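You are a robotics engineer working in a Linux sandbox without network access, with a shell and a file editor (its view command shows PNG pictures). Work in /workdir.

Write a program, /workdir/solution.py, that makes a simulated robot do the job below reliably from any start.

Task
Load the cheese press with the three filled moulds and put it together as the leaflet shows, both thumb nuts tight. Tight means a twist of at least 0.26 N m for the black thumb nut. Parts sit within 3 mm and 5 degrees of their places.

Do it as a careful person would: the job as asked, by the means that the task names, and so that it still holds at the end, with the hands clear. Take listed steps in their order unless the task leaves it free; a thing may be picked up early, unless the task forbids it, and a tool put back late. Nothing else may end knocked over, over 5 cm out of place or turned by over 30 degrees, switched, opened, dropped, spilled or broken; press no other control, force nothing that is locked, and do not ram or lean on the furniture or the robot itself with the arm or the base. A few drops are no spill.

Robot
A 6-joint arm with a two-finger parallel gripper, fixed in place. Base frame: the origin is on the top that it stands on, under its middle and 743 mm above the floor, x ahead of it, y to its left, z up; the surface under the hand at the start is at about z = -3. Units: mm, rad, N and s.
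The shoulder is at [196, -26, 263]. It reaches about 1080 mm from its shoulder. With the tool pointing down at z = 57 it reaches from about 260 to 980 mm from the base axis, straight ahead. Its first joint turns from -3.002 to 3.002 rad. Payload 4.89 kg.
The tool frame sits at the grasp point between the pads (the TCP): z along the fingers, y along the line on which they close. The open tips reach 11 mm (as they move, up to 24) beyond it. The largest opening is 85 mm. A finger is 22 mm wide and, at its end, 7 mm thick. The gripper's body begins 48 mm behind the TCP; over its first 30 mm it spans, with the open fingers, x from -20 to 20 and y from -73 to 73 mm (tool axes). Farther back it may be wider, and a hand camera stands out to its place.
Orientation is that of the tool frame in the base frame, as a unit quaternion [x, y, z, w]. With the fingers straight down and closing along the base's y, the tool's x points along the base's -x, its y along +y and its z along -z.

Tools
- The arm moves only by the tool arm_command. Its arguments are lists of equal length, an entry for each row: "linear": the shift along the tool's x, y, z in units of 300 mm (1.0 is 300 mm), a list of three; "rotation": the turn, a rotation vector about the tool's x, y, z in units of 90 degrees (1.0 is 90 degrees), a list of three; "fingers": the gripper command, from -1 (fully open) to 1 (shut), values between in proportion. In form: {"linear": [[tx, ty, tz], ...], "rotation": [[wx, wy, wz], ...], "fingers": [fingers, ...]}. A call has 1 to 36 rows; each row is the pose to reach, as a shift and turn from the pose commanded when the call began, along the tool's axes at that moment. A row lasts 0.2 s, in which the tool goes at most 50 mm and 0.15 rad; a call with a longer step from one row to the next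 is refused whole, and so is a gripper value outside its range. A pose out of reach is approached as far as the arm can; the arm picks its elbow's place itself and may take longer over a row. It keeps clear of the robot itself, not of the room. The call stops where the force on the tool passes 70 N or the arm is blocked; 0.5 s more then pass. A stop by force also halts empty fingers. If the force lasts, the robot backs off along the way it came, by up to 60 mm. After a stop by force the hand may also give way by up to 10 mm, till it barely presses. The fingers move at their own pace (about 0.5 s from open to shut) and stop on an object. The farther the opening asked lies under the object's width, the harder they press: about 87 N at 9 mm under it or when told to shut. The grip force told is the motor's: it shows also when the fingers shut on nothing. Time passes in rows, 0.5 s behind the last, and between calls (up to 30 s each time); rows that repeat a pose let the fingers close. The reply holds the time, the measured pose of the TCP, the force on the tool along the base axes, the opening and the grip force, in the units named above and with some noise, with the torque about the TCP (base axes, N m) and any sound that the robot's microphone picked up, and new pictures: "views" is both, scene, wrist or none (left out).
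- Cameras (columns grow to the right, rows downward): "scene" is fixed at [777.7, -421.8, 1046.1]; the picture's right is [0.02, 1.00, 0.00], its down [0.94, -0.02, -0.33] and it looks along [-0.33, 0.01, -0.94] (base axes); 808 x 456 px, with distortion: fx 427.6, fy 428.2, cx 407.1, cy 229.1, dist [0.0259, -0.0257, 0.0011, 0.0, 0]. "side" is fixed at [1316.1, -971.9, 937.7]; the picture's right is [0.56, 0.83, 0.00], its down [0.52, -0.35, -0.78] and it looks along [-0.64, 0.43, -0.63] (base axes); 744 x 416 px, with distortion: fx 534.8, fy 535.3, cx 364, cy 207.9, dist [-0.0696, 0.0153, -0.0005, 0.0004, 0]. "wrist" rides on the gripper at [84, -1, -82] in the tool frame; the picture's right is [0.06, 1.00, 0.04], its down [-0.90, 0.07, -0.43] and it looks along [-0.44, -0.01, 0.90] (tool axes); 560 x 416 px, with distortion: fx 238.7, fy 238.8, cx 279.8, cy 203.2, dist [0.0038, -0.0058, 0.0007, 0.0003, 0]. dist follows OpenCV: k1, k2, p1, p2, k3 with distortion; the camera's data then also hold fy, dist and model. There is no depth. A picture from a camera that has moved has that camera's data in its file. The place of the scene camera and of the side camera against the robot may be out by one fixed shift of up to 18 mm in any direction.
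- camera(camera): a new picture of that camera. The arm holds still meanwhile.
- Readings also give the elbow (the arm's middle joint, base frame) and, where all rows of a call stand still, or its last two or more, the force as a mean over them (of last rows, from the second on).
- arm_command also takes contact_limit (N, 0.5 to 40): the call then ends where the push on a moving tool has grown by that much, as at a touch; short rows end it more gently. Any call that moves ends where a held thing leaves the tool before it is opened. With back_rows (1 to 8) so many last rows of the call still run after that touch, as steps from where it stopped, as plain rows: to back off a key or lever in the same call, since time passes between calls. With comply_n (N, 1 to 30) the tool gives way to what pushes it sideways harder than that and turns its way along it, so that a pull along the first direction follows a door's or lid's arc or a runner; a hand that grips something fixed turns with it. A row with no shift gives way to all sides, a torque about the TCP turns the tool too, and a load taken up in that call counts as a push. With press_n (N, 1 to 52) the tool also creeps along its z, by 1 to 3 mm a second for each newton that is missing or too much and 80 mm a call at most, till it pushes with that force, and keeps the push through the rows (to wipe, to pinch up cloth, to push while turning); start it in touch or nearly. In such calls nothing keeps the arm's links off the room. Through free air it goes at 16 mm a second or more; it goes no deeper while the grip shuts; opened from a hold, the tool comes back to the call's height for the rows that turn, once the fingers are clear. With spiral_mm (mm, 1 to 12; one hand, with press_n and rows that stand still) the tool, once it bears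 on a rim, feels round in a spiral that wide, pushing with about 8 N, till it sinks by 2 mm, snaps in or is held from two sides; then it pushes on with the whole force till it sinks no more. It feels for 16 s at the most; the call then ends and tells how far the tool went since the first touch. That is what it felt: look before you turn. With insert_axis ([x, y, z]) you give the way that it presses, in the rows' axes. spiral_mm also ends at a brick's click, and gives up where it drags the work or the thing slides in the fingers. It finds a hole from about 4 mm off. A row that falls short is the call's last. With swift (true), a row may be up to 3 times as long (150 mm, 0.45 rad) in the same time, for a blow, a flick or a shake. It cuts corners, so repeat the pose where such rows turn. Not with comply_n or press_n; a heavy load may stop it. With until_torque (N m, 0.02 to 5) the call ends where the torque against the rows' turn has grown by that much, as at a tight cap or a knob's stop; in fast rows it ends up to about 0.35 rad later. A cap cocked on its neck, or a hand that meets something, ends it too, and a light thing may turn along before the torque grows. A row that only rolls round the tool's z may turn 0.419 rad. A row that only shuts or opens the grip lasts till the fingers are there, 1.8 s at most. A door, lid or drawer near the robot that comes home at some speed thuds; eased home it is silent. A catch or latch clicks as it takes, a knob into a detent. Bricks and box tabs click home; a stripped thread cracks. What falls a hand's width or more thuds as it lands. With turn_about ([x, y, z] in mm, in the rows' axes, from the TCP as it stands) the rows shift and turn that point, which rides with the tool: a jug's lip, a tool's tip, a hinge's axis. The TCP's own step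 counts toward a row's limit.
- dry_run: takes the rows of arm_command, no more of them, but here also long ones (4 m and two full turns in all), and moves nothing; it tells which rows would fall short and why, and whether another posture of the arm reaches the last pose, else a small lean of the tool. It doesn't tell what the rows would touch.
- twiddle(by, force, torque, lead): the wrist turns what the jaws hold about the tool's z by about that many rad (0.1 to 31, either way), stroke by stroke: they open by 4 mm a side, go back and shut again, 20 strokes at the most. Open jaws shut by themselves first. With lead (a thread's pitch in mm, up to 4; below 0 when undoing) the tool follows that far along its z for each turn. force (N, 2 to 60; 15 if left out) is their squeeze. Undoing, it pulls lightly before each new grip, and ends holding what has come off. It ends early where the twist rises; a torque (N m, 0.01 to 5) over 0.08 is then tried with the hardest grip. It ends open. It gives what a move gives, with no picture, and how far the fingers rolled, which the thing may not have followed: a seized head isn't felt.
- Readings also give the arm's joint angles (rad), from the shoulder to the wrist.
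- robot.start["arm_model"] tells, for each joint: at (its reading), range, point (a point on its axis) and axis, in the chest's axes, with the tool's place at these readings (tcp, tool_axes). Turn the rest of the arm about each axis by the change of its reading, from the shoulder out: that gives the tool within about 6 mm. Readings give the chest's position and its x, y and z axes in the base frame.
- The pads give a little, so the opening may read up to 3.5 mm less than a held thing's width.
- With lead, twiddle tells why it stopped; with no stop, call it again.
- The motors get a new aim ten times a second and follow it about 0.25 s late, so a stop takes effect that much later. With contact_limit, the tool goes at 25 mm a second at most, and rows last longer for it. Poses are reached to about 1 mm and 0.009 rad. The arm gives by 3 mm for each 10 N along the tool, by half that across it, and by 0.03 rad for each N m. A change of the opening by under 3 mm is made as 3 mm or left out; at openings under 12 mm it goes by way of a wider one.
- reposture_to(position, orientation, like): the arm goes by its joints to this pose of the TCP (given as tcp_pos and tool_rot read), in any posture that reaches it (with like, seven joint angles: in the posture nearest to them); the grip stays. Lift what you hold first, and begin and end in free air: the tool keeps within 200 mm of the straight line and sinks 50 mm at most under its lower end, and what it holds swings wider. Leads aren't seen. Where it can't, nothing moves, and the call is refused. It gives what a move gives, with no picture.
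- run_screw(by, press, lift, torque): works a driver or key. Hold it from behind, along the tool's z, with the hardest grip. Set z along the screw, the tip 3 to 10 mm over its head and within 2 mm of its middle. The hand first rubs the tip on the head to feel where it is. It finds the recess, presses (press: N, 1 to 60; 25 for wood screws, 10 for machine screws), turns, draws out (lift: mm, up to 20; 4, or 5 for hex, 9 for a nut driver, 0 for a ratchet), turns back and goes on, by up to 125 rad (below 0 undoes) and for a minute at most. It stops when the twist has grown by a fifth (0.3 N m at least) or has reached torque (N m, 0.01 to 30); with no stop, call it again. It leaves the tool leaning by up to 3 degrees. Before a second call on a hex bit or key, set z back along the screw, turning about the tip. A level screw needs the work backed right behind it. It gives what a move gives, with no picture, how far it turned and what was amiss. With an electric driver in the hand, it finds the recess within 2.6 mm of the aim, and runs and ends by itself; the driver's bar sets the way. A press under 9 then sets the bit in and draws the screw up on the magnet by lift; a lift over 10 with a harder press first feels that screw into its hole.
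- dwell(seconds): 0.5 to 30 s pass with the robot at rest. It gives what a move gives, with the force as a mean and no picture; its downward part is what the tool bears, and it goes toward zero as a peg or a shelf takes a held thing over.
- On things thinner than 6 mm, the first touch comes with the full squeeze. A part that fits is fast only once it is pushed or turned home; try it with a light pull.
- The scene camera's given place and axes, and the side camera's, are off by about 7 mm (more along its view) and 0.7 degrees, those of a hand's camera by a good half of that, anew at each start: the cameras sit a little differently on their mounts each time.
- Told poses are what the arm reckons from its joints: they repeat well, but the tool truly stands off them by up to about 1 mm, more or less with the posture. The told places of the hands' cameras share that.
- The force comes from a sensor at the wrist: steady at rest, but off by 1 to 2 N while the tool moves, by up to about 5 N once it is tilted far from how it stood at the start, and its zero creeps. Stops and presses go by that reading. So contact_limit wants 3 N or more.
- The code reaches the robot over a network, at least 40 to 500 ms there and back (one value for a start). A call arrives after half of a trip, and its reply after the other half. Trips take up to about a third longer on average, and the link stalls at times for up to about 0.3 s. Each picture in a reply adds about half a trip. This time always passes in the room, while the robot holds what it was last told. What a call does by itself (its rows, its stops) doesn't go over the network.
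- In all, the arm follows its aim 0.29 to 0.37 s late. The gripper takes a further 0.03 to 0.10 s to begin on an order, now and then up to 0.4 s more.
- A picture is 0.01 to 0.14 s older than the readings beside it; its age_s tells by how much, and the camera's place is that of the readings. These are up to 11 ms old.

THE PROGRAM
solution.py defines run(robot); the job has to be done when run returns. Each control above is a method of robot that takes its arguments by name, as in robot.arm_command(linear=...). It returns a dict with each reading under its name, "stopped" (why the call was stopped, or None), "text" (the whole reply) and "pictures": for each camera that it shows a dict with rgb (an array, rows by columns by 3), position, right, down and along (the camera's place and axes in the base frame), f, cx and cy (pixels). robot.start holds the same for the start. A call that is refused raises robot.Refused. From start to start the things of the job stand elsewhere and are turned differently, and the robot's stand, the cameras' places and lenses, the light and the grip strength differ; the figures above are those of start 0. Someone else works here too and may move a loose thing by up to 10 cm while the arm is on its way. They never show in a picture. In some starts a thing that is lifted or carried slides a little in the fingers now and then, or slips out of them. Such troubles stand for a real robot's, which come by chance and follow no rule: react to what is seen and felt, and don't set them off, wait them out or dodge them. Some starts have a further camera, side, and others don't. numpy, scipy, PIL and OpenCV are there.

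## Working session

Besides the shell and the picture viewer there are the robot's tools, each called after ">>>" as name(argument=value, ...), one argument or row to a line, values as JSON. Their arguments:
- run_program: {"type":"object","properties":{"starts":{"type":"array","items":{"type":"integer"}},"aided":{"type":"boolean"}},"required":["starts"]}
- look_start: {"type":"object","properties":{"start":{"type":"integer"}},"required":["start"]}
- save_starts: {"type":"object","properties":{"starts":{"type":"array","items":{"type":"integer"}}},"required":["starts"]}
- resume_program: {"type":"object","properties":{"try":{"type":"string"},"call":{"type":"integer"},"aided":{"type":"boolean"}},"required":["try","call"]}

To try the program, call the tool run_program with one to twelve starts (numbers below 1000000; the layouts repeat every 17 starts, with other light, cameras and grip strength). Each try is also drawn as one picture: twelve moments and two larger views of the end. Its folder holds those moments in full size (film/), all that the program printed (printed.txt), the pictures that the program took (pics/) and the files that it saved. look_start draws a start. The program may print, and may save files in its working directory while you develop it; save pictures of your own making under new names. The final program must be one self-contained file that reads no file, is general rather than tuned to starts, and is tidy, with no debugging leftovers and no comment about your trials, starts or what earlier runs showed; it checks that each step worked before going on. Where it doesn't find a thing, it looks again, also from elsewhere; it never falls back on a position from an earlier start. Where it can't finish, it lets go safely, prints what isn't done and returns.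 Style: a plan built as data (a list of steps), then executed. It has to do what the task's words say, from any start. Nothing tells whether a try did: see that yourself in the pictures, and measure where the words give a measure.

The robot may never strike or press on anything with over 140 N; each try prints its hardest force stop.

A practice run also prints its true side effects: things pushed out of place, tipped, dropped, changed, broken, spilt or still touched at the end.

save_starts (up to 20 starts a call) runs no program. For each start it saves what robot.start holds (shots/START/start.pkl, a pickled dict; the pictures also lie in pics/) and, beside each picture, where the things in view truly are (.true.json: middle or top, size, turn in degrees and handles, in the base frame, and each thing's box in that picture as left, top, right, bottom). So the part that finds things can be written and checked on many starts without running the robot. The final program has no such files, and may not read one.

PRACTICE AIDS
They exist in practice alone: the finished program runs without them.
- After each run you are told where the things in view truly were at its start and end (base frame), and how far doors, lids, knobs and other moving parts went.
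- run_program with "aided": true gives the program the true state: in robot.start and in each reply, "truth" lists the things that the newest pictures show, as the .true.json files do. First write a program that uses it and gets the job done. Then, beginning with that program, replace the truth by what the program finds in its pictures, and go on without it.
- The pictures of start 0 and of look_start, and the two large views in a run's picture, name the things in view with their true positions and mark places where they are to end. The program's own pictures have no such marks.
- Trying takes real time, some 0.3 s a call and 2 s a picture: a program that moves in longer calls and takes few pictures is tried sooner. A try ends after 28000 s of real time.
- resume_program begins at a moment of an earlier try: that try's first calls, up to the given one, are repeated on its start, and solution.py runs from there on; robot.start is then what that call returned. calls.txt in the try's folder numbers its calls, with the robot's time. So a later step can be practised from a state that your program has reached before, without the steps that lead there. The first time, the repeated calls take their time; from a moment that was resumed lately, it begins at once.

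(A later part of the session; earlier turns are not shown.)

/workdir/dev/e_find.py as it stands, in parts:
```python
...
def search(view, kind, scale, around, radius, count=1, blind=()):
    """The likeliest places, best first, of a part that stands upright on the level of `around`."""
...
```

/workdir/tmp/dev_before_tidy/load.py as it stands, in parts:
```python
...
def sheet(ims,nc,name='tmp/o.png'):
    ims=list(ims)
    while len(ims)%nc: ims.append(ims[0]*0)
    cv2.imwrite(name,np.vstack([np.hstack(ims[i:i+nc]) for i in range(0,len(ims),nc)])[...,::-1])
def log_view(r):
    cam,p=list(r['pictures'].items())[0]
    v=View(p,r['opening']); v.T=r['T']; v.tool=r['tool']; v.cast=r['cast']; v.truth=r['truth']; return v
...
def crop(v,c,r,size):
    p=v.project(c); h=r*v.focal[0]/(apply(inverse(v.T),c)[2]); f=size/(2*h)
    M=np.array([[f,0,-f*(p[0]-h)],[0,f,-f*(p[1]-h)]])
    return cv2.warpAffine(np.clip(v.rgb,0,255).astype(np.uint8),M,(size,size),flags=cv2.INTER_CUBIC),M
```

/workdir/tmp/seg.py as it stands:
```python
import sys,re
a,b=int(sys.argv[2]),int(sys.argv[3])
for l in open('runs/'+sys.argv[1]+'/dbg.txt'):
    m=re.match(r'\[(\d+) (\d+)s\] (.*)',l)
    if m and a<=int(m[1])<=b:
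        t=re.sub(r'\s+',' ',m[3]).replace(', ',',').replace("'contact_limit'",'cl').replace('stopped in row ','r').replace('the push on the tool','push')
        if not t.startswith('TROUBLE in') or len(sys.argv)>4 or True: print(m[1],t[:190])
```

>>> run_program(
  starts=[62,63,64,65,66,67,68,69,70,71,72,73],
)

```text
start 62: the program ran to its end; ended at 996 s after 666 calls; force stops 0; side effects: none; picture: runs/024_start62/film.png
truly, at the start (base frame, mm): cheese press base middle [668.0, -179.0, 79.0], turned 148.0 degrees; filled cheese mould middle [389.0, -307.0, 28.0], turned 88.0 degrees; blue follower middle [386.0, -409.0, 17.0], turned -65.0 degrees; filled cheese mould middle [552.0, -414.0, 24.0], turned -116.0 degrees; blue follower middle [486.0, -329.0, 17.0], turned -46.0 degrees; filled cheese mould middle [427.0, -230.0, 28.0], turned 0.0 degrees; blue follower middle [473.0, -482.0, 13.0], turned -138.0 degrees; wooden press bar middle [865.0, 10.0, 20.0], turned -48.0 degrees; steel top bar middle [897.0, 61.0, 15.0], turned -53.0 degrees; white drip block middle [797.0, -38.0, 11.0], turned -49.0 degrees; red spring middle [897.0, 292.0, 10.0], turned 151.0 degrees; red spring middle [934.0, 145.0, 18.0], turned -143.0 degrees; black thumb nut middle [952.0, 92.0, 15.0], turned 42.0 degrees; black thumb nut middle [1004.0, 48.0, 15.0], turned -64.0 degrees; steel curd tray middle [409.0, -320.0, -1.0], turned 37.0 degrees
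truly, at the end (base frame, mm): cheese press base middle [668.0, -179.0, 79.0], turned 148.0 degrees; filled cheese mould middle [668.0, -179.0, 43.0], turned 116.0 degrees; blue follower middle [668.0, -179.0, 77.0], turned -26.0 degrees; filled cheese mould middle [728.0, -217.0, 43.0], turned 123.0 degrees; blue follower middle [728.0, -216.0, 77.0], turned -128.0 degrees; filled cheese mould middle [609.0, -142.0, 43.0], turned 128.0 degrees; blue follower middle [609.0, -142.0, 77.0], turned 1.0 degrees; wooden press bar middle [668.0, -179.0, 105.0], turned -32.0 degrees; steel top bar middle [667.0, -179.0, 150.0], turned 148.0 degrees; white drip block middle [668.0, -179.0, 13.0], turned 148.0 degrees; red spring middle [561.0, -113.0, 129.0], turned 99.0 degrees; red spring middle [774.0, -247.0, 131.0], turned -86.0 degrees; black thumb nut middle [775.0, -246.0, 167.0], turned -97.0 degrees; black thumb nut middle [560.0, -111.0, 165.0], turned 125.0 degrees; steel curd tray middle [409.0, -320.0, -1.0], turned 37.0 degrees
The press is loaded and put together, and both thumb nuts are tight.

start 63: the program ran to its end; ended at 1393 s after 872 calls; force stops 0; side effects: none; picture: runs/024_start63/film.png
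truly, at the start (base frame, mm): cheese press base middle [589.0, -185.0, 75.0], turned -22.0 degrees; filled cheese mould middle [267.0, -417.0, 27.0], turned 175.0 degrees; blue follower middle [480.0, -482.0, 12.0], turned 0.0 degrees; filled cheese mould middle [338.0, -347.0, 27.0], turned -71.0 degrees; blue follower middle [336.0, -480.0, 16.0], turned -96.0 degrees; filled cheese mould middle [379.0, -295.0, 27.0], turned 118.0 degrees; blue follower middle [414.0, -548.0, 12.0], turned 8.0 degrees; wooden press bar middle [761.0, 3.0, 19.0], turned -39.0 degrees; steel top bar middle [803.0, 39.0, 14.0], turned -34.0 degrees; white drip block middle [702.0, -85.0, 10.0], turned -48.0 degrees; red spring middle [844.0, 228.0, 9.0], turned -160.0 degrees; red spring middle [785.0, 97.0, 17.0], turned 2.0 degrees; black thumb nut middle [859.0, 65.0, 14.0], turned -137.0 degrees; black thumb nut middle [911.0, 22.0, 14.0], turned -151.0 degrees; steel curd tray middle [356.0, -406.0, -1.0], turned 49.0 degrees
truly, at the end (base frame, mm): cheese press base middle [589.0, -184.0, 75.0], turned -22.0 degrees; filled cheese mould middle [589.0, -184.0, 41.0], turned -158.0 degrees; blue follower middle [527.0, -159.0, 74.0], turned 138.0 degrees; filled cheese mould middle [652.0, -210.0, 41.0], turned -134.0 degrees; blue follower middle [653.0, -210.0, 74.0], turned -168.0 degrees; filled cheese mould middle [526.0, -159.0, 41.0], turned -104.0 degrees; blue follower middle [589.0, -184.0, 74.0], turned 46.0 degrees; wooden press bar middle [590.0, -185.0, 101.0], turned -22.0 degrees; steel top bar middle [589.0, -184.0, 144.0], turned -22.0 degrees; white drip block middle [589.0, -184.0, 12.0], turned -22.0 degrees; red spring middle [704.0, -230.0, 125.0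], turned 70.0 degrees; red spring middle [476.0, -138.0, 125.0], turned -7.0 degrees; black thumb nut middle [476.0, -138.0, 160.0], turned 156.0 degrees; black thumb nut middle [703.0, -230.0, 160.0], turned -25.0 degrees; steel curd tray middle [356.0, -406.0, -1.0], turned 49.0 degrees
The press is loaded and put together, and both thumb nuts are tight.

start 64: the program ran to its end; ended at 1261 s after 840 calls; force stops 0; side effects: none; picture: runs/024_start64/film.png
truly, at the start (base frame, mm): cheese press base middle [605.0, -356.0, 81.0], turned -32.0 degrees; filled cheese mould middle [611.0, -721.0, 28.0], turned -116.0 degrees; blue follower middle [682.0, -679.0, 16.0], turned 149.0 degrees; filled cheese mould middle [642.0, -617.0, 28.0], turned -47.0 degrees; blue follower middle [735.0, -547.0, 12.0], turned -63.0 degrees; filled cheese mould middle [556.0, -574.0, 28.0], turned -26.0 degrees; blue follower middle [617.0, -549.0, 16.0], turned -96.0 degrees; wooden press bar middle [584.0, -73.0, 20.0], turned -8.0 degrees; steel top bar middle [590.0, -21.0, 14.0], turned 176.0 degrees; white drip block middle [589.0, -169.0, 10.0], turned 0.0 degrees; red spring middle [483.0, 62.0, 18.0], turned 27.0 degrees; red spring middle [528.0, 37.0, 18.0], turned -163.0 degrees; black thumb nut middle [637.0, 49.0, 14.0], turned 38.0 degrees; black thumb nut middle [720.0, 35.0, 14.0], turned 122.0 degrees; cheese press leaflet middle [295.0, -435.0, 118.0], turned 105.0 degrees
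truly, at the end (base frame, mm): cheese press base middle [604.0, -357.0, 81.0], turned -33.0 degrees; filled cheese mould middle [665.0, -399.0, 43.0], turned 45.0 degrees; blue follower middle [542.0, -318.0, 79.0], turned 76.0 degrees; filled cheese mould middle [542.0, -317.0, 43.0], turned 146.0 degrees; blue follower middle [604.0, -357.0, 79.0], turned -56.0 degrees; filled cheese mould middle [604.0, -358.0, 43.0], turned -9.0 degrees; blue follower middle [665.0, -398.0, 79.0], turned 11.0 degrees; wooden press bar middle [603.0, -357.0, 108.0], turned -33.0 degrees; steel top bar middle [603.0, -357.0, 154.0], turned 147.0 degrees; white drip block middle [604.0, -358.0, 12.0], turned -33.0 degrees; red spring middle [494.0, -286.0, 134.0], turned 44.0 degrees; red spring middle [714.0, -430.0, 134.0], turned -162.0 degrees; black thumb nut middle [494.0, -285.0, 172.0], turned -22.0 degrees; black thumb nut middle [714.0, -429.0, 172.0], turned -58.0 degrees; cheese press leaflet middle [295.0, -435.0, 118.0], turned 105.0 degrees
The press is loaded and put together, and both thumb nuts are tight.

start 65: the program ran to its end; ended at 1529 s after 841 calls; force stops 0; side effects: none; picture: runs/024_start65/film.png
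truly, at the start (base frame, mm): cheese press base middle [534.0, -418.0, 72.0], turned 9.0 degrees; filled cheese mould middle [493.0, -829.0, 27.0], turned -102.0 degrees; blue follower middle [692.0, -812.0, 13.0], turned 6.0 degrees; filled cheese mould middle [486.0, -759.0, 27.0], turned -65.0 degrees; blue follower middle [577.0, -777.0, 17.0], turned -90.0 degrees; filled cheese mould middle [452.0, -687.0, 27.0], turned -4.0 degrees; blue follower middle [536.0, -656.0, 17.0], turned 5.0 degrees; wooden press bar middle [522.0, -145.0, 19.0], turned -170.0 degrees; steel top bar middle [502.0, -93.0, 15.0], turned -175.0 degrees; white drip block middle [530.0, -207.0, 11.0], turned -173.0 degrees; red spring middle [377.0, 9.0, 10.0], turned -19.0 degrees; red spring middle [462.0, -51.0, 17.0], turned 91.0 degrees; black thumb nut middle [547.0, -4.0, 15.0], turned 46.0 degrees; black thumb nut middle [638.0, 33.0, 7.0], turned -98.0 degrees; cheese press leaflet middle [217.0, -467.0, 123.0], turned 85.0 degrees
truly, at the end (base frame, mm): cheese press base middle [534.0, -418.0, 72.0], turned 9.0 degrees; filled cheese mould middle [597.0, -408.0, 40.0], turned 67.0 degrees; blue follower middle [597.0, -409.0, 70.0], turned 35.0 degrees; filled cheese mould middle [472.0, -428.0, 40.0], turned 5.0 degrees; blue follower middle [472.0, -428.0, 70.0], turned 109.0 degrees; filled cheese mould middle [534.0, -418.0, 40.0], turned -5.0 degrees; blue follower middle [534.0, -418.0, 70.0], turned 14.0 degrees; wooden press bar middle [534.0, -418.0, 95.0], turned -171.0 degrees; steel top bar middle [533.0, -417.0, 135.0], turned -171.0 degrees; white drip block middle [534.0, -418.0, 13.0], turned -171.0 degrees; red spring middle [423.0, -435.0, 118.0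], turned 21.0 degrees; red spring middle [645.0, -399.0, 117.0], turned 50.0 degrees; black thumb nut middle [422.0, -435.0, 150.0], turned -37.0 degrees; black thumb nut middle [646.0, -400.0, 150.0], turned 162.0 degrees; cheese press leaflet middle [217.0, -467.0, 123.0], turned 85.0 degrees
The press is loaded and put together, and both thumb nuts are tight.

start 66: the program ran to its end; ended at 1122 s after 669 calls; force stops 0; side effects: none; picture: runs/024_start66/film.png
truly, at the start (base frame, mm): cheese press base middle [538.0, -329.0, 79.0], turned -167.0 degrees; filled cheese mould middle [436.0, -711.0, 33.0], turned 1.0 degrees; blue follower middle [532.0, -682.0, 22.0], turned 46.0 degrees; filled cheese mould middle [497.0, -594.0, 33.0], turned -120.0 degrees; blue follower middle [669.0, -619.0, 18.0], turned -41.0 degrees; filled cheese mould middle [529.0, -535.0, 33.0], turned -126.0 degrees; blue follower middle [663.0, -538.0, 18.0], turned -24.0 degrees; wooden press bar middle [522.0, -58.0, 25.0], turned -7.0 degrees; steel top bar middle [522.0, 8.0, 20.0], turned -2.0 degrees; white drip block middle [508.0, -168.0, 15.0], turned -5.0 degrees; red spring middle [398.0, 57.0, 23.0], turned 119.0 degrees; red spring middle [654.0, 122.0, 15.0], turned -85.0 degrees; black thumb nut middle [584.0, 68.0, 20.0], turned -135.0 degrees; black thumb nut middle [633.0, 83.0, 20.0], turned -100.0 degrees; press parts board middle [523.0, -27.0, 10.0], turned 92.0 degrees; cheese press leaflet middle [270.0, -482.0, 130.0], turned 93.0 degrees
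truly, at the end (base frame, mm): cheese press base middle [538.0, -329.0, 79.0], turned -167.0 degrees; filled cheese mould middle [601.0, -315.0, 46.0], turned -77.0 degrees; blue follower middle [539.0, -329.0, 78.0], turned 58.0 degrees; filled cheese mould middle [474.0, -343.0, 46.0], turned 23.0 degrees; blue follower middle [600.0, -315.0, 77.0], turned -139.0 degrees; filled cheese mould middle [538.0, -329.0, 46.0], turned -104.0 degrees; blue follower middle [474.0, -344.0, 78.0], turned 69.0 degrees; wooden press bar middle [538.0, -329.0, 104.0], turned 12.0 degrees; steel top bar middle [538.0, -329.0, 145.0], turned 13.0 degrees; white drip block middle [538.0, -329.0, 18.0], turned 12.0 degrees; red spring middle [652.0, -304.0, 126.0], turned 71.0 degrees; red spring middle [424.0, -354.0, 127.0], turned -43.0 degrees; black thumb nut middle [653.0, -304.0, 159.0], turned -39.0 degrees; black thumb nut middle [424.0, -355.0, 161.0], turned 107.0 degrees; cheese press leaflet middle [270.0, -482.0, 130.0], turned 93.0 degrees
The press is loaded and put together, and both thumb nuts are tight.

start 67: the program ran to its end; ended at 1144 s after 677 calls; force stops 0; side effects: none; picture: runs/024_start67/film.png
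truly, at the start (base frame, mm): cheese press base middle [534.0, -373.0, 82.0], turned -93.0 degrees; filled cheese mould middle [531.0, -755.0, 32.0], turned 32.0 degrees; blue follower middle [687.0, -749.0, 16.0], turned -80.0 degrees; filled cheese mould middle [693.0, -616.0, 28.0], turned 165.0 degrees; blue follower middle [609.0, -669.0, 20.0], turned 142.0 degrees; filled cheese mould middle [511.0, -623.0, 32.0], turned -5.0 degrees; blue follower middle [585.0, -587.0, 20.0], turned 9.0 degrees; wooden press bar middle [602.0, -70.0, 23.0], turned -1.0 degrees; steel top bar middle [589.0, 3.0, 18.0], turned -179.0 degrees; white drip block middle [583.0, -145.0, 14.0], turned -2.0 degrees; red spring middle [412.0, -141.0, 13.0], turned -60.0 degrees; red spring middle [553.0, 79.0, 21.0], turned -12.0 degrees; black thumb nut middle [606.0, 65.0, 18.0], turned -11.0 degrees; black thumb nut middle [706.0, 78.0, 18.0], turned -82.0 degrees; press parts board middle [590.0, -42.0, 7.0], turned 93.0 degrees
truly, at the end (base frame, mm): cheese press base middle [533.0, -373.0, 82.0], turned -93.0 degrees; filled cheese mould middle [529.0, -444.0, 46.0], turned -61.0 degrees; blue follower middle [537.0, -304.0, 80.0], turned -4.0 degrees; filled cheese mould middle [537.0, -304.0, 46.0], turned 26.0 degrees; blue follower middle [533.0, -374.0, 80.0], turned 148.0 degrees; filled cheese mould middle [533.0, -373.0, 46.0], turned 12.0 degrees; blue follower middle [529.0, -444.0, 81.0], turned 86.0 degrees; wooden press bar middle [533.0, -374.0, 109.0], turned 87.0 degrees; steel top bar middle [532.0, -373.0, 153.0], turned -93.0 degrees; white drip block middle [533.0, -374.0, 16.0], turned -93.0 degrees; red spring middle [540.0, -248.0, 133.0],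 turned -62.0 degrees; red spring middle [526.0, -500.0, 134.0], turned -153.0 degrees; black thumb nut middle [540.0, -247.0, 169.0], turned -93.0 degrees; black thumb nut middle [526.0, -500.0, 170.0], turned -81.0 degrees; cheese press leaflet middle [278.0, -435.0, 119.0], turned 86.0 degrees
The press is loaded and put together, and both thumb nuts are tight.

start 68: the program ran to its end; ended at 928 s after 649 calls; force stops 0; side effects: none; picture: runs/024_start68/film.png
truly, at the start (base frame, mm): cheese press base middle [534.0, -468.0, 74.0], turned -167.0 degrees; filled cheese mould middle [459.0, -822.0, 29.0], turned -68.0 degrees; blue follower middle [531.0, -853.0, 19.0], turned 170.0 degrees; filled cheese mould middle [484.0, -746.0, 29.0], turned 70.0 degrees; blue follower middle [551.0, -782.0, 19.0], turned -124.0 degrees; filled cheese mould middle [488.0, -661.0, 29.0], turned 152.0 degrees; blue follower middle [561.0, -666.0, 19.0], turned 115.0 degrees; wooden press bar middle [585.0, -199.0, 21.0], turned 0.0 degrees; steel top bar middle [594.0, -132.0, 16.0], turned -179.0 degrees; white drip block middle [595.0, -262.0, 13.0], turned -4.0 degrees; red spring middle [443.0, 48.0, 12.0], turned 72.0 degrees; red spring middle [523.0, -62.0, 19.0], turned 76.0 degrees; black thumb nut middle [612.0, -6.0, 9.0], turned 19.0 degrees; black thumb nut middle [676.0, -89.0, 16.0], turned 25.0 degrees; press parts board middle [589.0, -166.0, 7.0], turned 86.0 degrees
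truly, at the end (base frame, mm): cheese press base middle [534.0, -468.0, 74.0], turned -167.0 degrees; filled cheese mould middle [595.0, -455.0, 41.0], turned 135.0 degrees; blue follower middle [594.0, -455.0, 72.0], turned -178.0 degrees; filled cheese mould middle [472.0, -482.0, 42.0], turned 72.0 degrees; blue follower middle [471.0, -482.0, 72.0], turned 28.0 degrees; filled cheese mould middle [534.0, -468.0, 42.0], turned 145.0 degrees; blue follower middle [534.0, -468.0, 72.0], turned 122.0 degrees; wooden press bar middle [534.0, -467.0, 97.0], turned 13.0 degrees; steel top bar middle [533.0, -467.0, 137.0], turned -168.0 degrees; white drip block middle [533.0, -468.0, 15.0], turned 13.0 degrees; red spring middle [644.0, -442.0, 119.0], turned 4.0 degrees; red spring middle [422.0, -491.0, 120.0], turned 138.0 degrees; black thumb nut middle [422.0, -492.0, 153.0], turned 99.0 degrees; black thumb nut middle [645.0, -443.0, 152.0], turned 116.0 degrees; cheese press leaflet middle [221.0, -453.0, 124.0], turned 100.0 degrees
The press is loaded and put together, and both thumb nuts are tight.

start 69: the program ran to its end; ended at 1683 s after 1059 calls; force stops 0; side effects: none; picture: runs/024_start69/film.png
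truly, at the start (base frame, mm): cheese press base middle [641.0, -163.0, 72.0], turned 149.0 degrees; filled cheese mould middle [331.0, -360.0, 25.0], turned 162.0 degrees; blue follower middle [468.0, -496.0, 10.0], turned 139.0 degrees; filled cheese mould middle [477.0, -244.0, 25.0], turned 107.0 degrees; blue follower middle [422.0, -361.0, 14.0], turned 165.0 degrees; filled cheese mould middle [403.0, -269.0, 25.0], turned -89.0 degrees; blue follower middle [588.0, -368.0, 10.0], turned 82.0 degrees; wooden press bar middle [844.0, 103.0, 17.0], turned -46.0 degrees; steel top bar middle [892.0, 123.0, 12.0], turned 132.0 degrees; white drip block middle [777.0, 52.0, 8.0], turned -55.0 degrees; red spring middle [914.0, 288.0, 7.0], turned 115.0 degrees; red spring middle [933.0, 184.0, 15.0], turned 155.0 degrees; black thumb nut middle [948.0, 129.0, 12.0], turned 109.0 degrees; black thumb nut middle [1008.0, 103.0, 12.0], turned -19.0 degrees; press parts board middle [861.0, 99.0, 2.0], turned 38.0 degrees; cheese press leaflet middle [391.0, 49.0, 123.0], turned 37.0 degrees
truly, at the end (base frame, mm): cheese press base middle [641.0, -162.0, 72.0], turned 149.0 degrees; filled cheese mould middle [698.0, -196.0, 38.0], turned 11.0 degrees; blue follower middle [641.0, -163.0, 71.0], turned 179.0 degrees; filled cheese mould middle [584.0, -129.0, 38.0], turned -64.0 degrees; blue follower middle [585.0, -129.0, 70.0], turned -56.0 degrees; filled cheese mould middle [641.0, -163.0, 38.0], turned -79.0 degrees; blue follower middle [698.0, -196.0, 71.0], turned 1.0 degrees; wooden press bar middle [641.0, -162.0, 97.0], turned -31.0 degrees; steel top bar middle [640.0, -162.0, 139.0], turned 149.0 degrees; white drip block middle [641.0, -162.0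, 10.0], turned -31.0 degrees; red spring middle [744.0, -225.0, 121.0], turned 84.0 degrees; red spring middle [538.0, -100.0, 120.0], turned -151.0 degrees; black thumb nut middle [743.0, -224.0, 156.0], turned -40.0 degrees; black thumb nut middle [538.0, -100.0, 154.0], turned -19.0 degrees; steel curd tray middle [429.0, -304.0, -2.0], turned 60.0 degrees; cheese press leaflet middle [394.0, 35.0, 123.0], turned 40.0 degrees
The press is loaded and put together, and both thumb nuts are tight.

start 70: the program ran to its end; ended at 1032 s after 734 calls; force stops 0; side effects: none; picture: runs/024_start70/film.png
truly, at the start (base frame, mm): cheese press base middle [567.0, -455.0, 82.0], turned 168.0 degrees; filled cheese mould middle [517.0, -805.0, 33.0], turned -145.0 degrees; blue follower middle [591.0, -786.0, 22.0], turned 71.0 degrees; filled cheese mould middle [532.0, -709.0, 33.0], turned -58.0 degrees; blue follower middle [534.0, -632.0, 22.0], turned 1.0 degrees; filled cheese mould middle [706.0, -738.0, 29.0], turned 55.0 degrees; blue follower middle [581.0, -667.0, 22.0], turned 100.0 degrees; wooden press bar middle [569.0, -119.0, 25.0], turned 10.0 degrees; steel top bar middle [549.0, -61.0, 20.0], turned 10.0 degrees; white drip block middle [578.0, -198.0, 16.0], turned 14.0 degrees; red spring middle [334.0, 83.0, 15.0], turned 134.0 degrees; red spring middle [420.0, -1.0, 23.0], turned 105.0 degrees; black thumb nut middle [546.0, 24.0, 20.0], turned -13.0 degrees; black thumb nut middle [608.0, 10.0, 20.0], turned -146.0 degrees; press parts board middle [555.0, -102.0, 9.0], turned 104.0 degrees
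truly, at the end (base frame, mm): cheese press base middle [568.0, -454.0, 82.0], turned 168.0 degrees; filled cheese mould middle [635.0, -468.0, 47.0], turned -16.0 degrees; blue follower middle [501.0, -440.0, 80.0], turned -140.0 degrees; filled cheese mould middle [567.0, -454.0, 47.0], turned -49.0 degrees; blue follower middle [568.0, -453.0, 80.0], turned 10.0 degrees; filled cheese mould middle [500.0, -440.0, 47.0], turned -156.0 degrees; blue follower middle [635.0, -468.0, 81.0], turned 8.0 degrees; wooden press bar middle [568.0, -455.0, 108.0], turned -12.0 degrees; steel top bar middle [567.0, -455.0, 151.0], turned -12.0 degrees; white drip block middle [568.0, -454.0, 18.0], turned -12.0 degrees; red spring middle [688.0, -479.0, 132.0], turned -177.0 degrees; red spring middle [448.0, -430.0, 132.0], turned 63.0 degrees; black thumb nut middle [689.0, -479.0, 168.0], turned -167.0 degrees; black thumb nut middle [446.0, -430.0, 167.0], turned -95.0 degrees; cheese press leaflet middle [241.0, -465.0, 125.0], turned 78.0 degrees
The press is loaded and put together, and both thumb nuts are tight.

start 71: the program ran to its end; ended at 1991 s after 1066 calls; force stops 0; side effects: none; picture: runs/024_start71/film.png
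truly, at the start (base frame, mm): cheese press base middle [524.0, -297.0, 87.0], turned -54.0 degrees; filled cheese mould middle [201.0, -513.0, 35.0], turned 161.0 degrees; blue follower middle [204.0, -577.0, 23.0], turned 73.0 degrees; filled cheese mould middle [275.0, -496.0, 35.0], turned 76.0 degrees; blue follower middle [295.0, -640.0, 19.0], turned -102.0 degrees; filled cheese mould middle [302.0, -392.0, 35.0], turned 28.0 degrees; blue follower middle [430.0, -517.0, 19.0], turned 59.0 degrees; wooden press bar middle [705.0, -123.0, 26.0], turned -50.0 degrees; steel top bar middle [756.0, -81.0, 21.0], turned -50.0 degrees; white drip block middle [643.0, -160.0, 17.0], turned -50.0 degrees; red spring middle [758.0, 175.0, 16.0], turned -145.0 degrees; red spring middle [856.0, -57.0, 24.0], turned 158.0 degrees; black thumb nut middle [718.0, 36.0, 21.0], turned -171.0 degrees; black thumb nut middle [862.0, -129.0, 21.0], turned -120.0 degrees; steel curd tray middle [267.0, -486.0, 4.0], turned 38.0 degrees
truly, at the end (base frame, mm): cheese press base middle [524.0, -297.0, 87.0], turned -54.0 degrees; filled cheese mould middle [567.0, -356.0, 50.0], turned 28.0 degrees; blue follower middle [481.0, -239.0, 85.0], turned -140.0 degrees; filled cheese mould middle [481.0, -239.0, 50.0], turned -67.0 degrees; blue follower middle [568.0, -355.0, 85.0], turned -175.0 degrees; filled cheese mould middle [524.0, -296.0, 50.0], turned 54.0 degrees; blue follower middle [525.0, -297.0, 85.0], turned 76.0 degrees; wooden press bar middle [524.0, -297.0, 114.0], turned -54.0 degrees; steel top bar middle [523.0, -297.0, 160.0], turned 126.0 degrees; white drip block middle [524.0, -297.0, 19.0], turned -53.0 degrees; red spring middle [447.0, -193.0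, 140.0], turned 161.0 degrees; red spring middle [601.0, -403.0, 140.0], turned -147.0 degrees; black thumb nut middle [446.0, -192.0, 177.0], turned 18.0 degrees; black thumb nut middle [602.0, -402.0, 177.0], turned -70.0 degrees; steel curd tray middle [267.0, -487.0, 4.0], turned 38.0 degrees
The press is loaded and put together, and both thumb nuts are tight.

start 72: the program ran to its end; ended at 1100 s after 680 calls; force stops 0; side effects: none; picture: runs/024_start72/film.png
truly, at the start (base frame, mm): cheese press base middle [571.0, -294.0, 83.0], turned -159.0 degrees; filled cheese mould middle [543.0, -711.0, 34.0], turned 2.0 degrees; blue follower middle [615.0, -684.0, 23.0], turned 104.0 degrees; filled cheese mould middle [536.0, -628.0, 34.0], turned -77.0 degrees; blue follower middle [612.0, -545.0, 23.0], turned -76.0 degrees; filled cheese mould middle [533.0, -529.0, 34.0], turned 59.0 degrees; blue follower middle [728.0, -597.0, 19.0], turned 131.0 degrees; wooden press bar middle [539.0, -61.0, 26.0], turned 11.0 degrees; steel top bar middle [537.0, 3.0, 21.0], turned 8.0 degrees; white drip block middle [557.0, -138.0, 17.0], turned 9.0 degrees; red spring middle [378.0, -116.0, 16.0], turned -179.0 degrees; red spring middle [501.0, 38.0, 24.0], turned -28.0 degrees; black thumb nut middle [532.0, 115.0, 13.0], turned -150.0 degrees; black thumb nut middle [615.0, 105.0, 21.0], turned 25.0 degrees; cheese press leaflet middle [261.0, -355.0, 131.0], turned 91.0 degrees; press parts board middle [543.0, -40.0, 10.0], turned 99.0 degrees
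truly, at the end (base frame, mm): cheese press base middle [574.0, -296.0, 83.0], turned -164.0 degrees; filled cheese mould middle [640.0, -277.0, 48.0], turned -22.0 degrees; blue follower middle [639.0, -277.0, 81.0], turned 10.0 degrees; filled cheese mould middle [573.0, -296.0, 48.0], turned -82.0 degrees; blue follower middle [508.0, -315.0, 81.0], turned 40.0 degrees; filled cheese mould middle [508.0, -315.0, 48.0], turned -25.0 degrees; blue follower middle [574.0, -296.0, 81.0], turned 136.0 degrees; wooden press bar middle [574.0, -295.0, 108.0], turned 16.0 degrees; steel top bar middle [574.0, -295.0, 152.0], turned 16.0 degrees; white drip block middle [574.0, -296.0, 19.0], turned 16.0 degrees; red spring middle [692.0, -261.0, 132.0], turned 137.0 degrees; red spring middle [455.0, -328.0, 133.0], turned 7.0 degrees; black thumb nut middle [455.0, -329.0, 168.0], turned -176.0 degrees; black thumb nut middle [692.0, -262.0, 167.0], turned 137.0 degrees; cheese press leaflet middle [261.0, -355.0, 131.0], turned 91.0 degrees
The press is loaded and put together, and both thumb nuts are tight.

start 73: the program ran to its end; ended at 1283 s after 754 calls; force stops 0; side effects: none; picture: runs/024_start73/film.png
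truly, at the start (base frame, mm): cheese press base middle [484.0, -494.0, 81.0], turned -101.0 degrees; filled cheese mould middle [400.0, -888.0, 30.0], turned 88.0 degrees; blue follower middle [589.0, -868.0, 14.0], turned -161.0 degrees; filled cheese mould middle [417.0, -817.0, 30.0], turned 136.0 degrees; blue follower middle [595.0, -746.0, 14.0], turned 168.0 degrees; filled cheese mould middle [400.0, -702.0, 30.0], turned -93.0 degrees; blue follower middle [489.0, -782.0, 18.0], turned -97.0 degrees; wooden press bar middle [553.0, -182.0, 21.0], turned -24.0 degrees; steel top bar middle [563.0, -128.0, 16.0], turned -25.0 degrees; white drip block middle [513.0, -266.0, 12.0], turned -16.0 degrees; red spring middle [397.0, 26.0, 11.0], turned -161.0 degrees; red spring middle [549.0, -72.0, 19.0], turned -106.0 degrees; black thumb nut middle [611.0, -48.0, 16.0], turned 31.0 degrees; black thumb nut middle [695.0, -126.0, 16.0], turned -150.0 degrees; press parts board middle [549.0, -168.0, 5.0], turned 70.0 degrees; cheese press leaflet middle [198.0, -491.0, 123.0], turned 99.0 degrees
truly, at the end (base frame, mm): cheese press base middle [484.0, -494.0, 81.0], turned -101.0 degrees; filled cheese mould middle [498.0, -424.0, 45.0], turned -43.0 degrees; blue follower middle [498.0, -424.0, 80.0], turned -72.0 degrees; filled cheese mould middle [485.0, -494.0, 45.0], turned 145.0 degrees; blue follower middle [471.0, -565.0, 80.0], turned 8.0 degrees; filled cheese mould middle [470.0, -566.0, 45.0], turned 167.0 degrees; blue follower middle [484.0, -495.0, 79.0], turned -88.0 degrees; wooden press bar middle [484.0, -494.0, 108.0], turned -101.0 degrees; steel top bar middle [484.0, -494.0, 154.0], turned -101.0 degrees; white drip block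 middle [484.0, -494.0, 14.0], turned -101.0 degrees; red spring middle [459.0, -621.0, 133.0], turned 69.0 degrees; red spring middle [509.0, -368.0, 134.0], turned -137.0 degrees; black thumb nut middle [459.0, -622.0, 170.0], turned -16.0 degrees; black thumb nut middle [509.0, -367.0, 171.0], turned -104.0 degrees; cheese press leaflet middle [198.0, -491.0, 123.0], turned 99.0 degrees
The press is loaded and put together, and both thumb nuts are tight.
```

```bash
cd /workdir; python3 tmp/story.py runs/024_* | cut -c1-260; python3 - <<'E'
import re,glob
for run in sorted(glob.glob('/workdir/runs/024_*')):
    out=[];cur=None;fmax=0
    for l in open(run+'/dbg.txt'):
        if 'STEP' in l:
            if cur: out.append(cur)
            cur=[] if 'tighten' in l else None
        k=re.search(r'F \[(.*?)\] M \[(.*?)\] o (\S+) (\S+)',l)
        if k:
            F=eval(k[1]); fmax=max(fmax,sum(f*f for f in F)**.5)
            if cur is not None and float(k[4])>10: cur.append(eval(k[2])[2])
    print(run[-2:],'Fmax',round(fmax),[(len(c),round(sum(c[-3:])/3,2),max(c)) for c in out])
E
```

```text
== runs/024_start62
 [25] fit drip block 0.0: <31 drip block has moved> <33 drip block has moved>
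 [176] fit wooden bar 0.0: refind= 
 real 2199 cpu 77
== runs/024_start63
 [86] fit mould 68.0: slide
 [169] fit wooden bar 0.0: SLIP s ih(2,0.76)
 [240] fit spring 122.0: slide
 [353] mount thumb nut 122.0: low4.0
 [424] tighten thumb nut 122.0: refind! 
 real 3333 cpu 115
== runs/024_start64
 [87] fit mould 68.0: SLIP <100 mould has left the fingers> s ih(0,0.86)
 [193] fit wooden bar 0.0: low-2.7
 [215] fit spring -122.0: SLIP s ih(0,0.76)
 [309] mount thumb nut -122.0: slide refind!
 [388] mount thumb nut 122.0: low4.5 
 real 2833 cpu 89
== runs/024_start65
 [188] fit spring -122.0: low-3.9
 [255] mount thumb nut -122.0: s ih(2,0.71) ih(1,0.60)
 [336] mount thumb nut 122.0: s ih(1,0.60) s ih(0,0.60) s ih(0,0.61) s ih(1,0.61) <387 thumb nut is not where it seemed to be> s ih(1,0.60) s ih(1,0.60) s ih(1,0.61) s ih(0,0.61) s ih(1,0.61) <449 thumb nut is not where it seemed to be> s ih(1,0.61) 
 real 3067 cpu 217
== runs/024_start66
 [25] fit drip block 0.0: ic(9,0.85)
 [268] mount thumb nut -122.0: <274 thumb nut has moved> <276 thumb nut has moved> 
 real 2533 cpu 74
== runs/024_start67
 [68] fit mould -68.0: ic- s ih(0,0.87)
 [352] mount thumb nut 122.0: low4.0 
 real 2431 cpu 81
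== runs/024_start68
 [106] fit follower 0.0: low3.7
 [257] mount thumb nut -122.0: low3.4
 [317] mount thumb nut 122.0: low2.7 
 real 2087 cpu 74
== runs/024_start69
 [192] fit spring -122.0: SLIP s ih(89,0.65) <224 spring has moved> <226 spring has moved> ia(86,0.65) SLIP <244 spring has left the fingers> s ih(0,0.77) s s s s ih(1,0.72) ih(87,0.65)
 [298] fit spring 122.0: ia(88,0.63) SLIP s ih(88,0.66) ia(89,0.64) slide set0
 [402] mount thumb nut -122.0: SLIP s ih- ih- s ih(2,0.44) s ih- ih- s ih- ih(2,0.43) s ih- ih- s ih- ih(2,0.45) 
 real 3409 cpu 265
== runs/024_start70 
 real 2339 cpu 64
== runs/024_start71
 [25] fit drip block 0.0: SLIP <38 drip block did not come up> s ih(0,0.88)
 [211] fit spring -122.0: <217 spring has moved> <219 spring has moved> slide
 [355] mount thumb nut 122.0: SLIP s ih- ih- s ih(179,0.38) ia- s ih- s ih(179,0.36) ia- s ih- s ih- ih(179,0.38) ia- s ih- ih- s ih- ih- s ih- ih- s ih(55,0.38) ia- s ih- ih- s ih(179,0.39) ia- <579 thumb nut is not where it seemed to be> s ih- ih- s ih(177,0
 real 3969 cpu 463
== runs/024_start72
 [65] fit mould -68.0: slide
 [189] fit spring -122.0: low-3.0
 [567] tighten thumb nut -122.0: refind!
 [623] tighten thumb nut 122.0: refind!
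 [653] tighten thumb nut -122.0: refind! 
 real 2211 cpu 75
== runs/024_start73
 [66] fit mould -68.0: ic- s ih(0,0.86)
 [215] fit spring -122.0: low-2.6 
 real 2730 cpu 79
62 Fmax 12 [(141, 0.57, 0.59), (50, 0.57, 0.6), (6, 0.64, 0.7), (11, 0.61, 0.69)]
63 Fmax 26 [(69, 0.56, 0.59), (233, 0.55, 0.59), (5, 0.64, 0.77), (35, 0.56, 0.6)]
64 Fmax 14 [(84, 0.56, 0.6), (200, 0.55, 0.56), (5, 0.58, 0.81), (6, 0.55, 0.58)]
65 Fmax 11 [(97, 0.48, 0.55), (145, 0.67, 1.02), (9, 0.61, 0.66), (4, 0.56, 0.96)]
66 Fmax 13 [(163, 0.66, 0.81), (43, 0.58, 0.61), (4, 0.49, 0.98), (11, 0.58, 0.59)]
67 Fmax 14 [(128, 0.56, 0.61), (53, 0.57, 0.6), (5, 0.54, 0.83), (8, 0.57, 0.75)]
68 Fmax 13 [(153, 0.61, 0.79), (43, 0.56, 0.59), (5, 0.58, 0.6), (7, 0.55, 0.6)]
69 Fmax 13 [(167, 0.57, 0.61), (126, 0.34, 0.55), (5, 0.58, 0.65), (11, 0.56, 0.57)]
70 Fmax 15 [(85, 0.58, 0.63), (180, 0.57, 0.92), (5, 0.67, 0.8), (5, 0.8, 1.22)]
71 Fmax 33 [(145, 0.53, 1.03), (95, 0.41, 0.57), (5, 0.6, 0.67), (15, 0.55, 0.6)]
72 Fmax 13 [(157, 0.44, 0.56), (32, 0.57, 0.61), (11, 0.59, 0.64), (9, 0.56, 0.59)]
73 Fmax 18 [(60, 0.57, 0.6), (195, 0.57, 0.6), (5, 0.62, 0.67), (5, 0.56, 0.6)]
```

View /workdir/runs/024_start69/film.png

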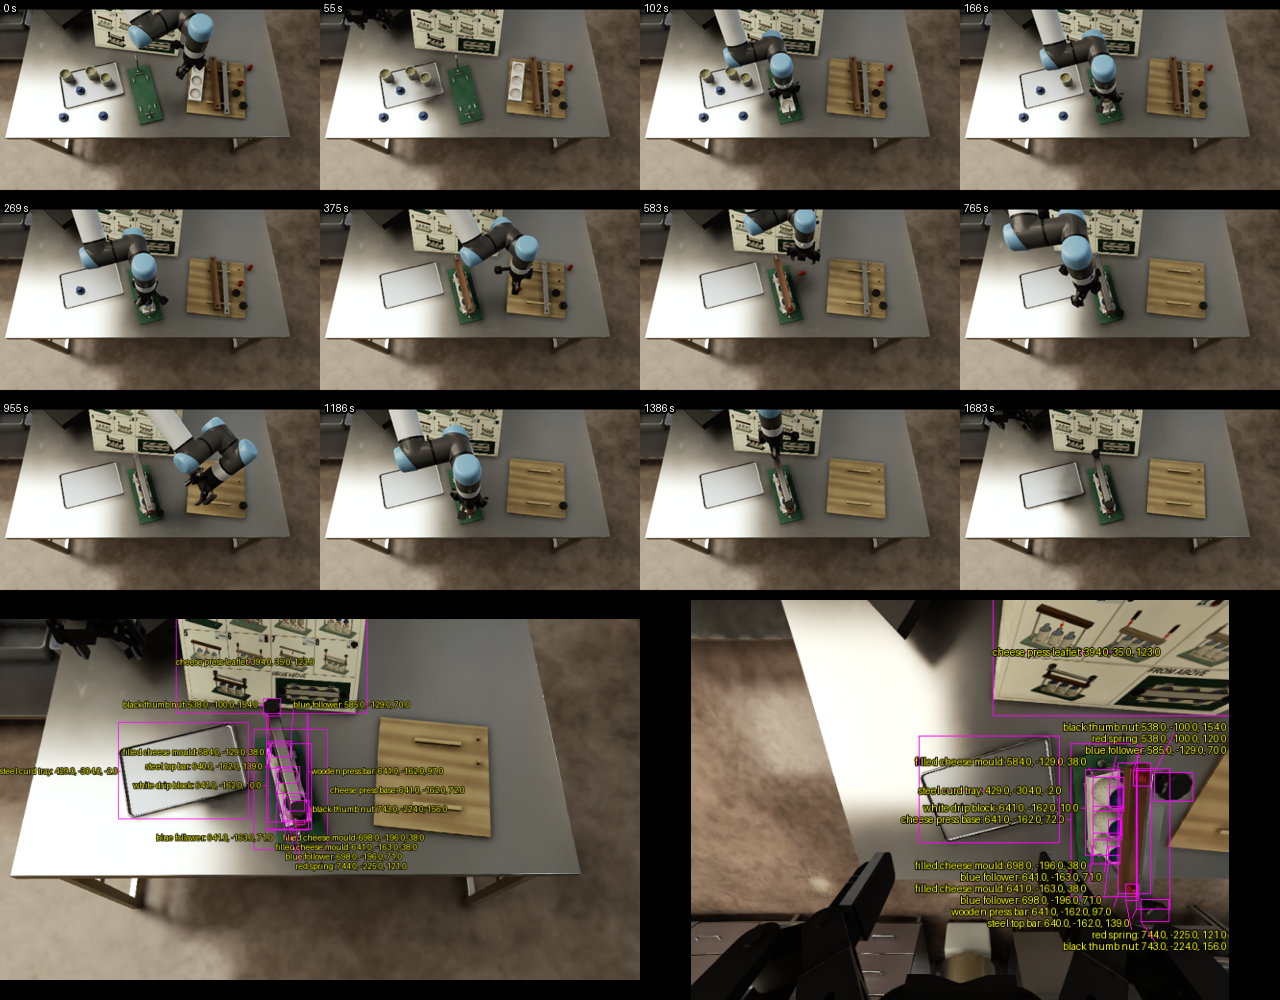

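```bash
cd /workdir && python3 tmp/seg.py 024_start65 336 362 | grep -vE "^[0-9]+  \. " | cut -c1-170; python3 tmp/seg.py 024_start69 415 560 | grep -E "inspect|scan|approach" | cut -c1-170;  python3 tmp/seg.py 024_start71 365 700 | grep -E "inspect.*-> t|inspect approach|set_down" | cut -c1-170
```

```text
336 felt top 163.41 off 0.02
336 run_down None {-122.0: 0.62}
336 === STEP mount thumb nut 122.0 real 1009
336  grip thumb nut 0.1 lean 0 w 32 open 50 depth 11 slack 4.2
336  grip thumb nut 0.1 lean 0 w 32 open 50 depth 11 slack 4.2
339 scan + [] - ['thumb nut [637.2 33.5 -0.4] yaw 37.7 tilt 0.0 sc 0.60']
341 suspects [637.25 33.54 -0.36] [([643.0,28.0,37.0],0.63),([640.0,40.0,11.0],0.59),([634.0,-5.0,11.0],0.25),([634.0,-8.0,37.0],0.22)]
349 inspect hunt thumb nut [649.9 33.6 30.6] yaw -48.0 tilt 53.0 sc 0.63 -> thumb nut [638.9 33.4 -4. ] yaw 82.2 tilt 0.7 sc 0.60 
349  grip thumb nut 0.0 lean 0 w 32 open 50 depth 11 slack 4.2
349  grip thumb nut 0.0 lean 0 w 32 open 50 depth 11 slack 4.2
351 scan + [] - ['thumb nut [638.9 33.4 -4. ] yaw 82.2 tilt 0.7 sc 0.60']
353 suspects [638.89 33.4 -3.99] [([639.0,30.0,37.0],0.61),([639.0,39.0,11.0],0.59),([636.0,-9.0,37.0],0.26),([636.0,-6.0,11.0],0.25)]
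361 inspect hunt thumb nut [638.9 39.4 30.6] yaw 0.0 tilt 53.0 sc 0.61 -> thumb nut [638.8 33.2 -3.9] yaw -8.6 tilt 0.5 sc 0.60 
361  grip thumb nut 0.0 lean 0 w 32 open 50 depth 11 slack 4.2
361  grip thumb nut 0.0 lean 0 w 32 open 50 depth 11 slack 4.2
429 inspect hunt thumb nut [ 704. -255.5 171.1] yaw 0.0 tilt 180.0 sc 0.37 -> None 
437 inspect hunt thumb nut [600.2 -15.1 116.9] yaw -48.0 tilt 53.0 sc 0.33 -> None 
447 inspect hunt thumb nut [ 770.8 -193.3 26.9] yaw -168.0 tilt 53.0 sc 0.55 -> thumb nut [ 765.3 -185.6 1.7] yaw 28.7 tilt 1.5 sc 0.44 
449 scan + [] - ['thumb nut [ 765.3 -185.6 1.7] yaw 28.7 tilt 1.5 sc 0.44']
459 inspect hunt thumb nut [604.1 -42.7 151.9] yaw 24.0 tilt 53.0 sc 0.37 -> None 
467 inspect hunt thumb nut [528.9 -54.1 116.9] yaw 48.0 tilt 53.0 sc 0.34 -> None 
477 inspect hunt thumb nut [ 772. -174.9 71.9] yaw -168.0 tilt 53.0 sc 0.59 -> None 
485 inspect hunt thumb nut [ 770.3 -192. 26.9] yaw -168.0 tilt 53.0 sc 0.56 -> thumb nut [ 765.8 -185.9 1.8] yaw 124.0 tilt 1.7 sc 0.43 
487 scan + [] - ['thumb nut [ 765.8 -185.9 1.8] yaw 124.0 tilt 1.7 sc 0.43']
497 inspect hunt thumb nut [528.9 -54.1 116.9] yaw 48.0 tilt 53.0 sc 0.38 -> None 
505 inspect hunt thumb nut [604.1 -45.7 151.9] yaw 24.0 tilt 53.0 sc 0.36 -> None 
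515 inspect hunt thumb nut [ 772. -177.9 71.9] yaw -168.0 tilt 53.0 sc 0.64 -> None 
523 inspect hunt thumb nut [ 770.8 -192.3 26.9] yaw -168.0 tilt 53.0 sc 0.59 -> thumb nut [ 765. -185.7 1.8] yaw 164.4 tilt 2.2 sc 0.45 
525 scan + ['thumb nut [ 765. -187.8 -3.3] yaw 30.8 tilt 0.0 sc 0.52'] - []
527 approach thumb nut [ 766.3 -185.7 0.1] yaw 31.8 tilt 0.0 sc 0.57
399 inspect hunt thumb nut [ 571.8 -272.5 34.6] yaw -168.0 tilt 53.0 sc 0.61 -> thumb nut [ 573.5 -275.3 37.6] yaw 154.8 tilt 178.8 sc 0.38 
407 inspect approach thumb nut [ 573.5 -275.3 37.6] yaw 154.8 tilt 178.8 sc 0.38 -> None 
427 inspect hunt thumb nut [ 576.5 -263.3 29.4] yaw 0.0 tilt 0.0 sc 0.50 -> thumb nut [ 573.9 -275.3 37.7] yaw -157.9 tilt 179.2 sc 0.36 
435 inspect approach thumb nut [ 573.9 -275.3 37.7] yaw -157.9 tilt 179.2 sc 0.36 -> None 
463 inspect hunt thumb nut [ 576.9 -263.3 29.4] yaw 0.0 tilt 0.0 sc 0.50 -> thumb nut [ 573.9 -275. 37.8] yaw -158.8 tilt 179.1 sc 0.38 
471 inspect approach thumb nut [ 573.9 -275. 37.8] yaw -158.8 tilt 179.1 sc 0.38 -> None 
535 inspect hunt thumb nut [ 398.2 -100.5 34.6] yaw 0.0 tilt 53.0 sc 0.35 -> thumb nut [386.3 -99.8 21.3] yaw 58.8 tilt 55.4 sc 0.38 
543 inspect approach thumb nut [386.3 -99.8 21.3] yaw 58.8 tilt 55.4 sc 0.38 -> None 
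571 inspect hunt thumb nut [ 560.3 -252.8 29.4] yaw 0.0 tilt 0.0 sc 0.58 -> thumb nut [ 573.9 -275.1 37.8] yaw -161.1 tilt 179.3 sc 0.39 
579 inspect approach thumb nut [ 573.9 -275.1 37.8] yaw -161.1 tilt 179.3 sc 0.39 -> None 
609 inspect hunt thumb nut [ 576.9 -263.1 29.4] yaw 0.0 tilt 0.0 sc 0.50 -> thumb nut [ 574.1 -274.6 38.1] yaw -165.2 tilt 176.6 sc 0.38 
617 inspect approach thumb nut [ 574.1 -274.6 38.1] yaw -165.2 tilt 176.6 sc 0.38 -> thumb nut [ 573.8 -274.9 38. ] yaw -116.2 tilt 177.5 sc 0.39 
628 TROUBLE in set_down the arm fell short of a pose
629 TROUBLE in set_down the arm fell short of a pose
636 set_down thumb nut [856.7 -71.2 26.7] yaw 1.6 tilt 89.3 sc 0.39
644 inspect approach thumb nut [856.7 -71.2 26.7] yaw 1.6 tilt 89.3 sc 0.39 -> thumb nut [861.1 -69.2 27.2] yaw 177.2 tilt 88.9 sc 0.58 
660 set_down thumb nut [808.3 119.2 -0.4] yaw -176.3 tilt 0.0 sc 0.58
```

```bash
cd /workdir && cat > tmp/t_nut.py <<'E'
exec(open('dev/load.py').read())
ims=[]
for run,ns,at in (('024_start65',(343,345,347,349,351,339),(638.9,33.4,8)),('024_start69',(441,443,445,447,449,527),(765.3,-185.6,12)),('024_start71',(401,403,405,407,393,395),(573.9,-275,26))):
    L=pickle.load(open(f'runs/{run}/log.pkl','rb'))
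    for n in ns:
        v=log_view(min(L,key=lambda r:abs(r['n']-n))); im,_=crop(v,np.array(at,float),50,260); ims.append(im)
    del L
sheet(ims,6)
E
python3 tmp/t_nut.py; python3 tmp/seg.py 024_start71 617 637 | cut -c1-330
```

```text
617 inspect approach thumb nut [ 574.1 -274.6 38.1] yaw -165.2 tilt 176.6 sc 0.38 -> thumb nut [ 573.8 -274.9 38. ] yaw -116.2 tilt 177.5 sc 0.39 
617 approach thumb nut [ 573.8 -274.9 38. ] yaw -116.2 tilt 177.5 sc 0.39
617  grip thumb nut 169.3 lean 35 w 17 open 35 depth 11 slack 2.5
618  . 10 [612.6,-244.7,105.0] roll 2.133 F [-0.7,-0.2,1.2] M [0.05,-0.17,0.02] o 85.2 0.1 
619  . 5 [595.1,-258.5,73.3] roll 2.1 F [-0.7,0.1,1.4] M [0.03,-0.19,0.02] o 35.6 0.1 
620  shows check_there thumb nut 0.28
621  . 10 {cl: 6} [583.1,-267.8,50.7] roll 2.075 F [-0.3,0.0,1.2] M [0.03,-0.11,0.0] o 35.6 0.0 
622  shows check_there thumb nut 0.21
623  . 2 [583.2,-267.7,51.4] roll 2.075 F [-0.5,0.4,1.0] M [-0.03,-0.13,0.06] o 19.2 38.9 
625  . 5 {cl: 14} [582.9,-267.9,67.4] roll 2.075 F [-0.4,0.4,0.3] M [-0.05,-0.09,0.03] o 19.2 38.7 
626  . 5 [612.4,-244.7,104.3] roll 2.133 F [-0.9,0.1,0.4] M [-0.02,-0.16,0.03] o 19.2 39.1 
627  hold True 
627 held thumb nut [-1.8 -0. 17.9] yaw 149.6 tilt 33.5 sc 0.39 seen d [-0.2 -0. -0.14] r [ 0. -0.01 -0. ] sc 0.23
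627  rest [ 275.88 -385.12 34.47] lean -57
628  . 32 [282.7,-382.6,254.7] roll 1.459 F [1.4,-1.0,-0.4] M [0.14,0.21,0.15] o 19.2 39.2 ["out of reach,approached as far as the arm can: row 24 (row 24: the arm would meet the robot's body; s
628 TROUBLE in travel the arm fell short of a pose
628 TROUBLE in set_down the arm fell short of a pose
628 TROUBLE in mount the arm fell short of a pose
628  rest [ 249.91 -489.3 34.79] lean -57
629  . 9 [282.9,-382.4,254.7] roll 1.461 F [1.2,-1.0,-0.3] M [0.14,0.19,0.15] o 19.2 39.0 ["out of reach,approached as far as the arm can: row 1 (row 1: the arm would meet the robot's body; shor
629 TROUBLE in travel the arm fell short of a pose
629 TROUBLE in set_down the arm fell short of a pose
629  rest [856.34 -84.89 39.04] lean -57
630  . 29 [855.3,-81.9,76.1] roll 0.771 F [0.7,0.4,-1.5] M [0.09,0.02,0.12] o 19.2 38.7 
631  . 2 [856.8,-85.2,73.9] roll 0.77 F [0.6,0.5,-1.8] M [0.12,0.01,0.11] o 19.2 39.4 
632  hold True 
633  . 9 {cl: 6} [856.4,-85.3,51.7] roll 0.77 F [0.8,0.6,-1.5] M [0.09,0.03,0.13] o 19.2 38.7 
634  . 22 {cl: 4} [856.7,-85.3,37.9] roll 0.768 F [0.9,0.5,-0.7] M [0.11,0.01,0.14] o 19.2 38.6 STOP r18: the force on the tool changed by as much as was asked 
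635  . 2 [856.7,-85.3,37.9] roll 0.768 F [0.7,0.3,-1.5] M [0.16,0.01,0.13] o 29.2 0.2 
636  . 3 [856.2,-123.2,62.2] roll 0.724 F [0.4,0.6,-1.6] M [0.14,-0.01,0.09] o 29.2 0.1 
636 set_down thumb nut [856.7 -71.2 26.7] yaw 1.6 tilt 89.3 sc 0.39
636  grip thumb nut 14.1 lean 35 w 37 open 55 depth 28 slack 7.0
637  . 16 [882.3,-42.7,96.4] roll 2.391 F [0.1,-0.2,0.2] M [0.03,-0.01,0.0] o 85.2 0.1 
```

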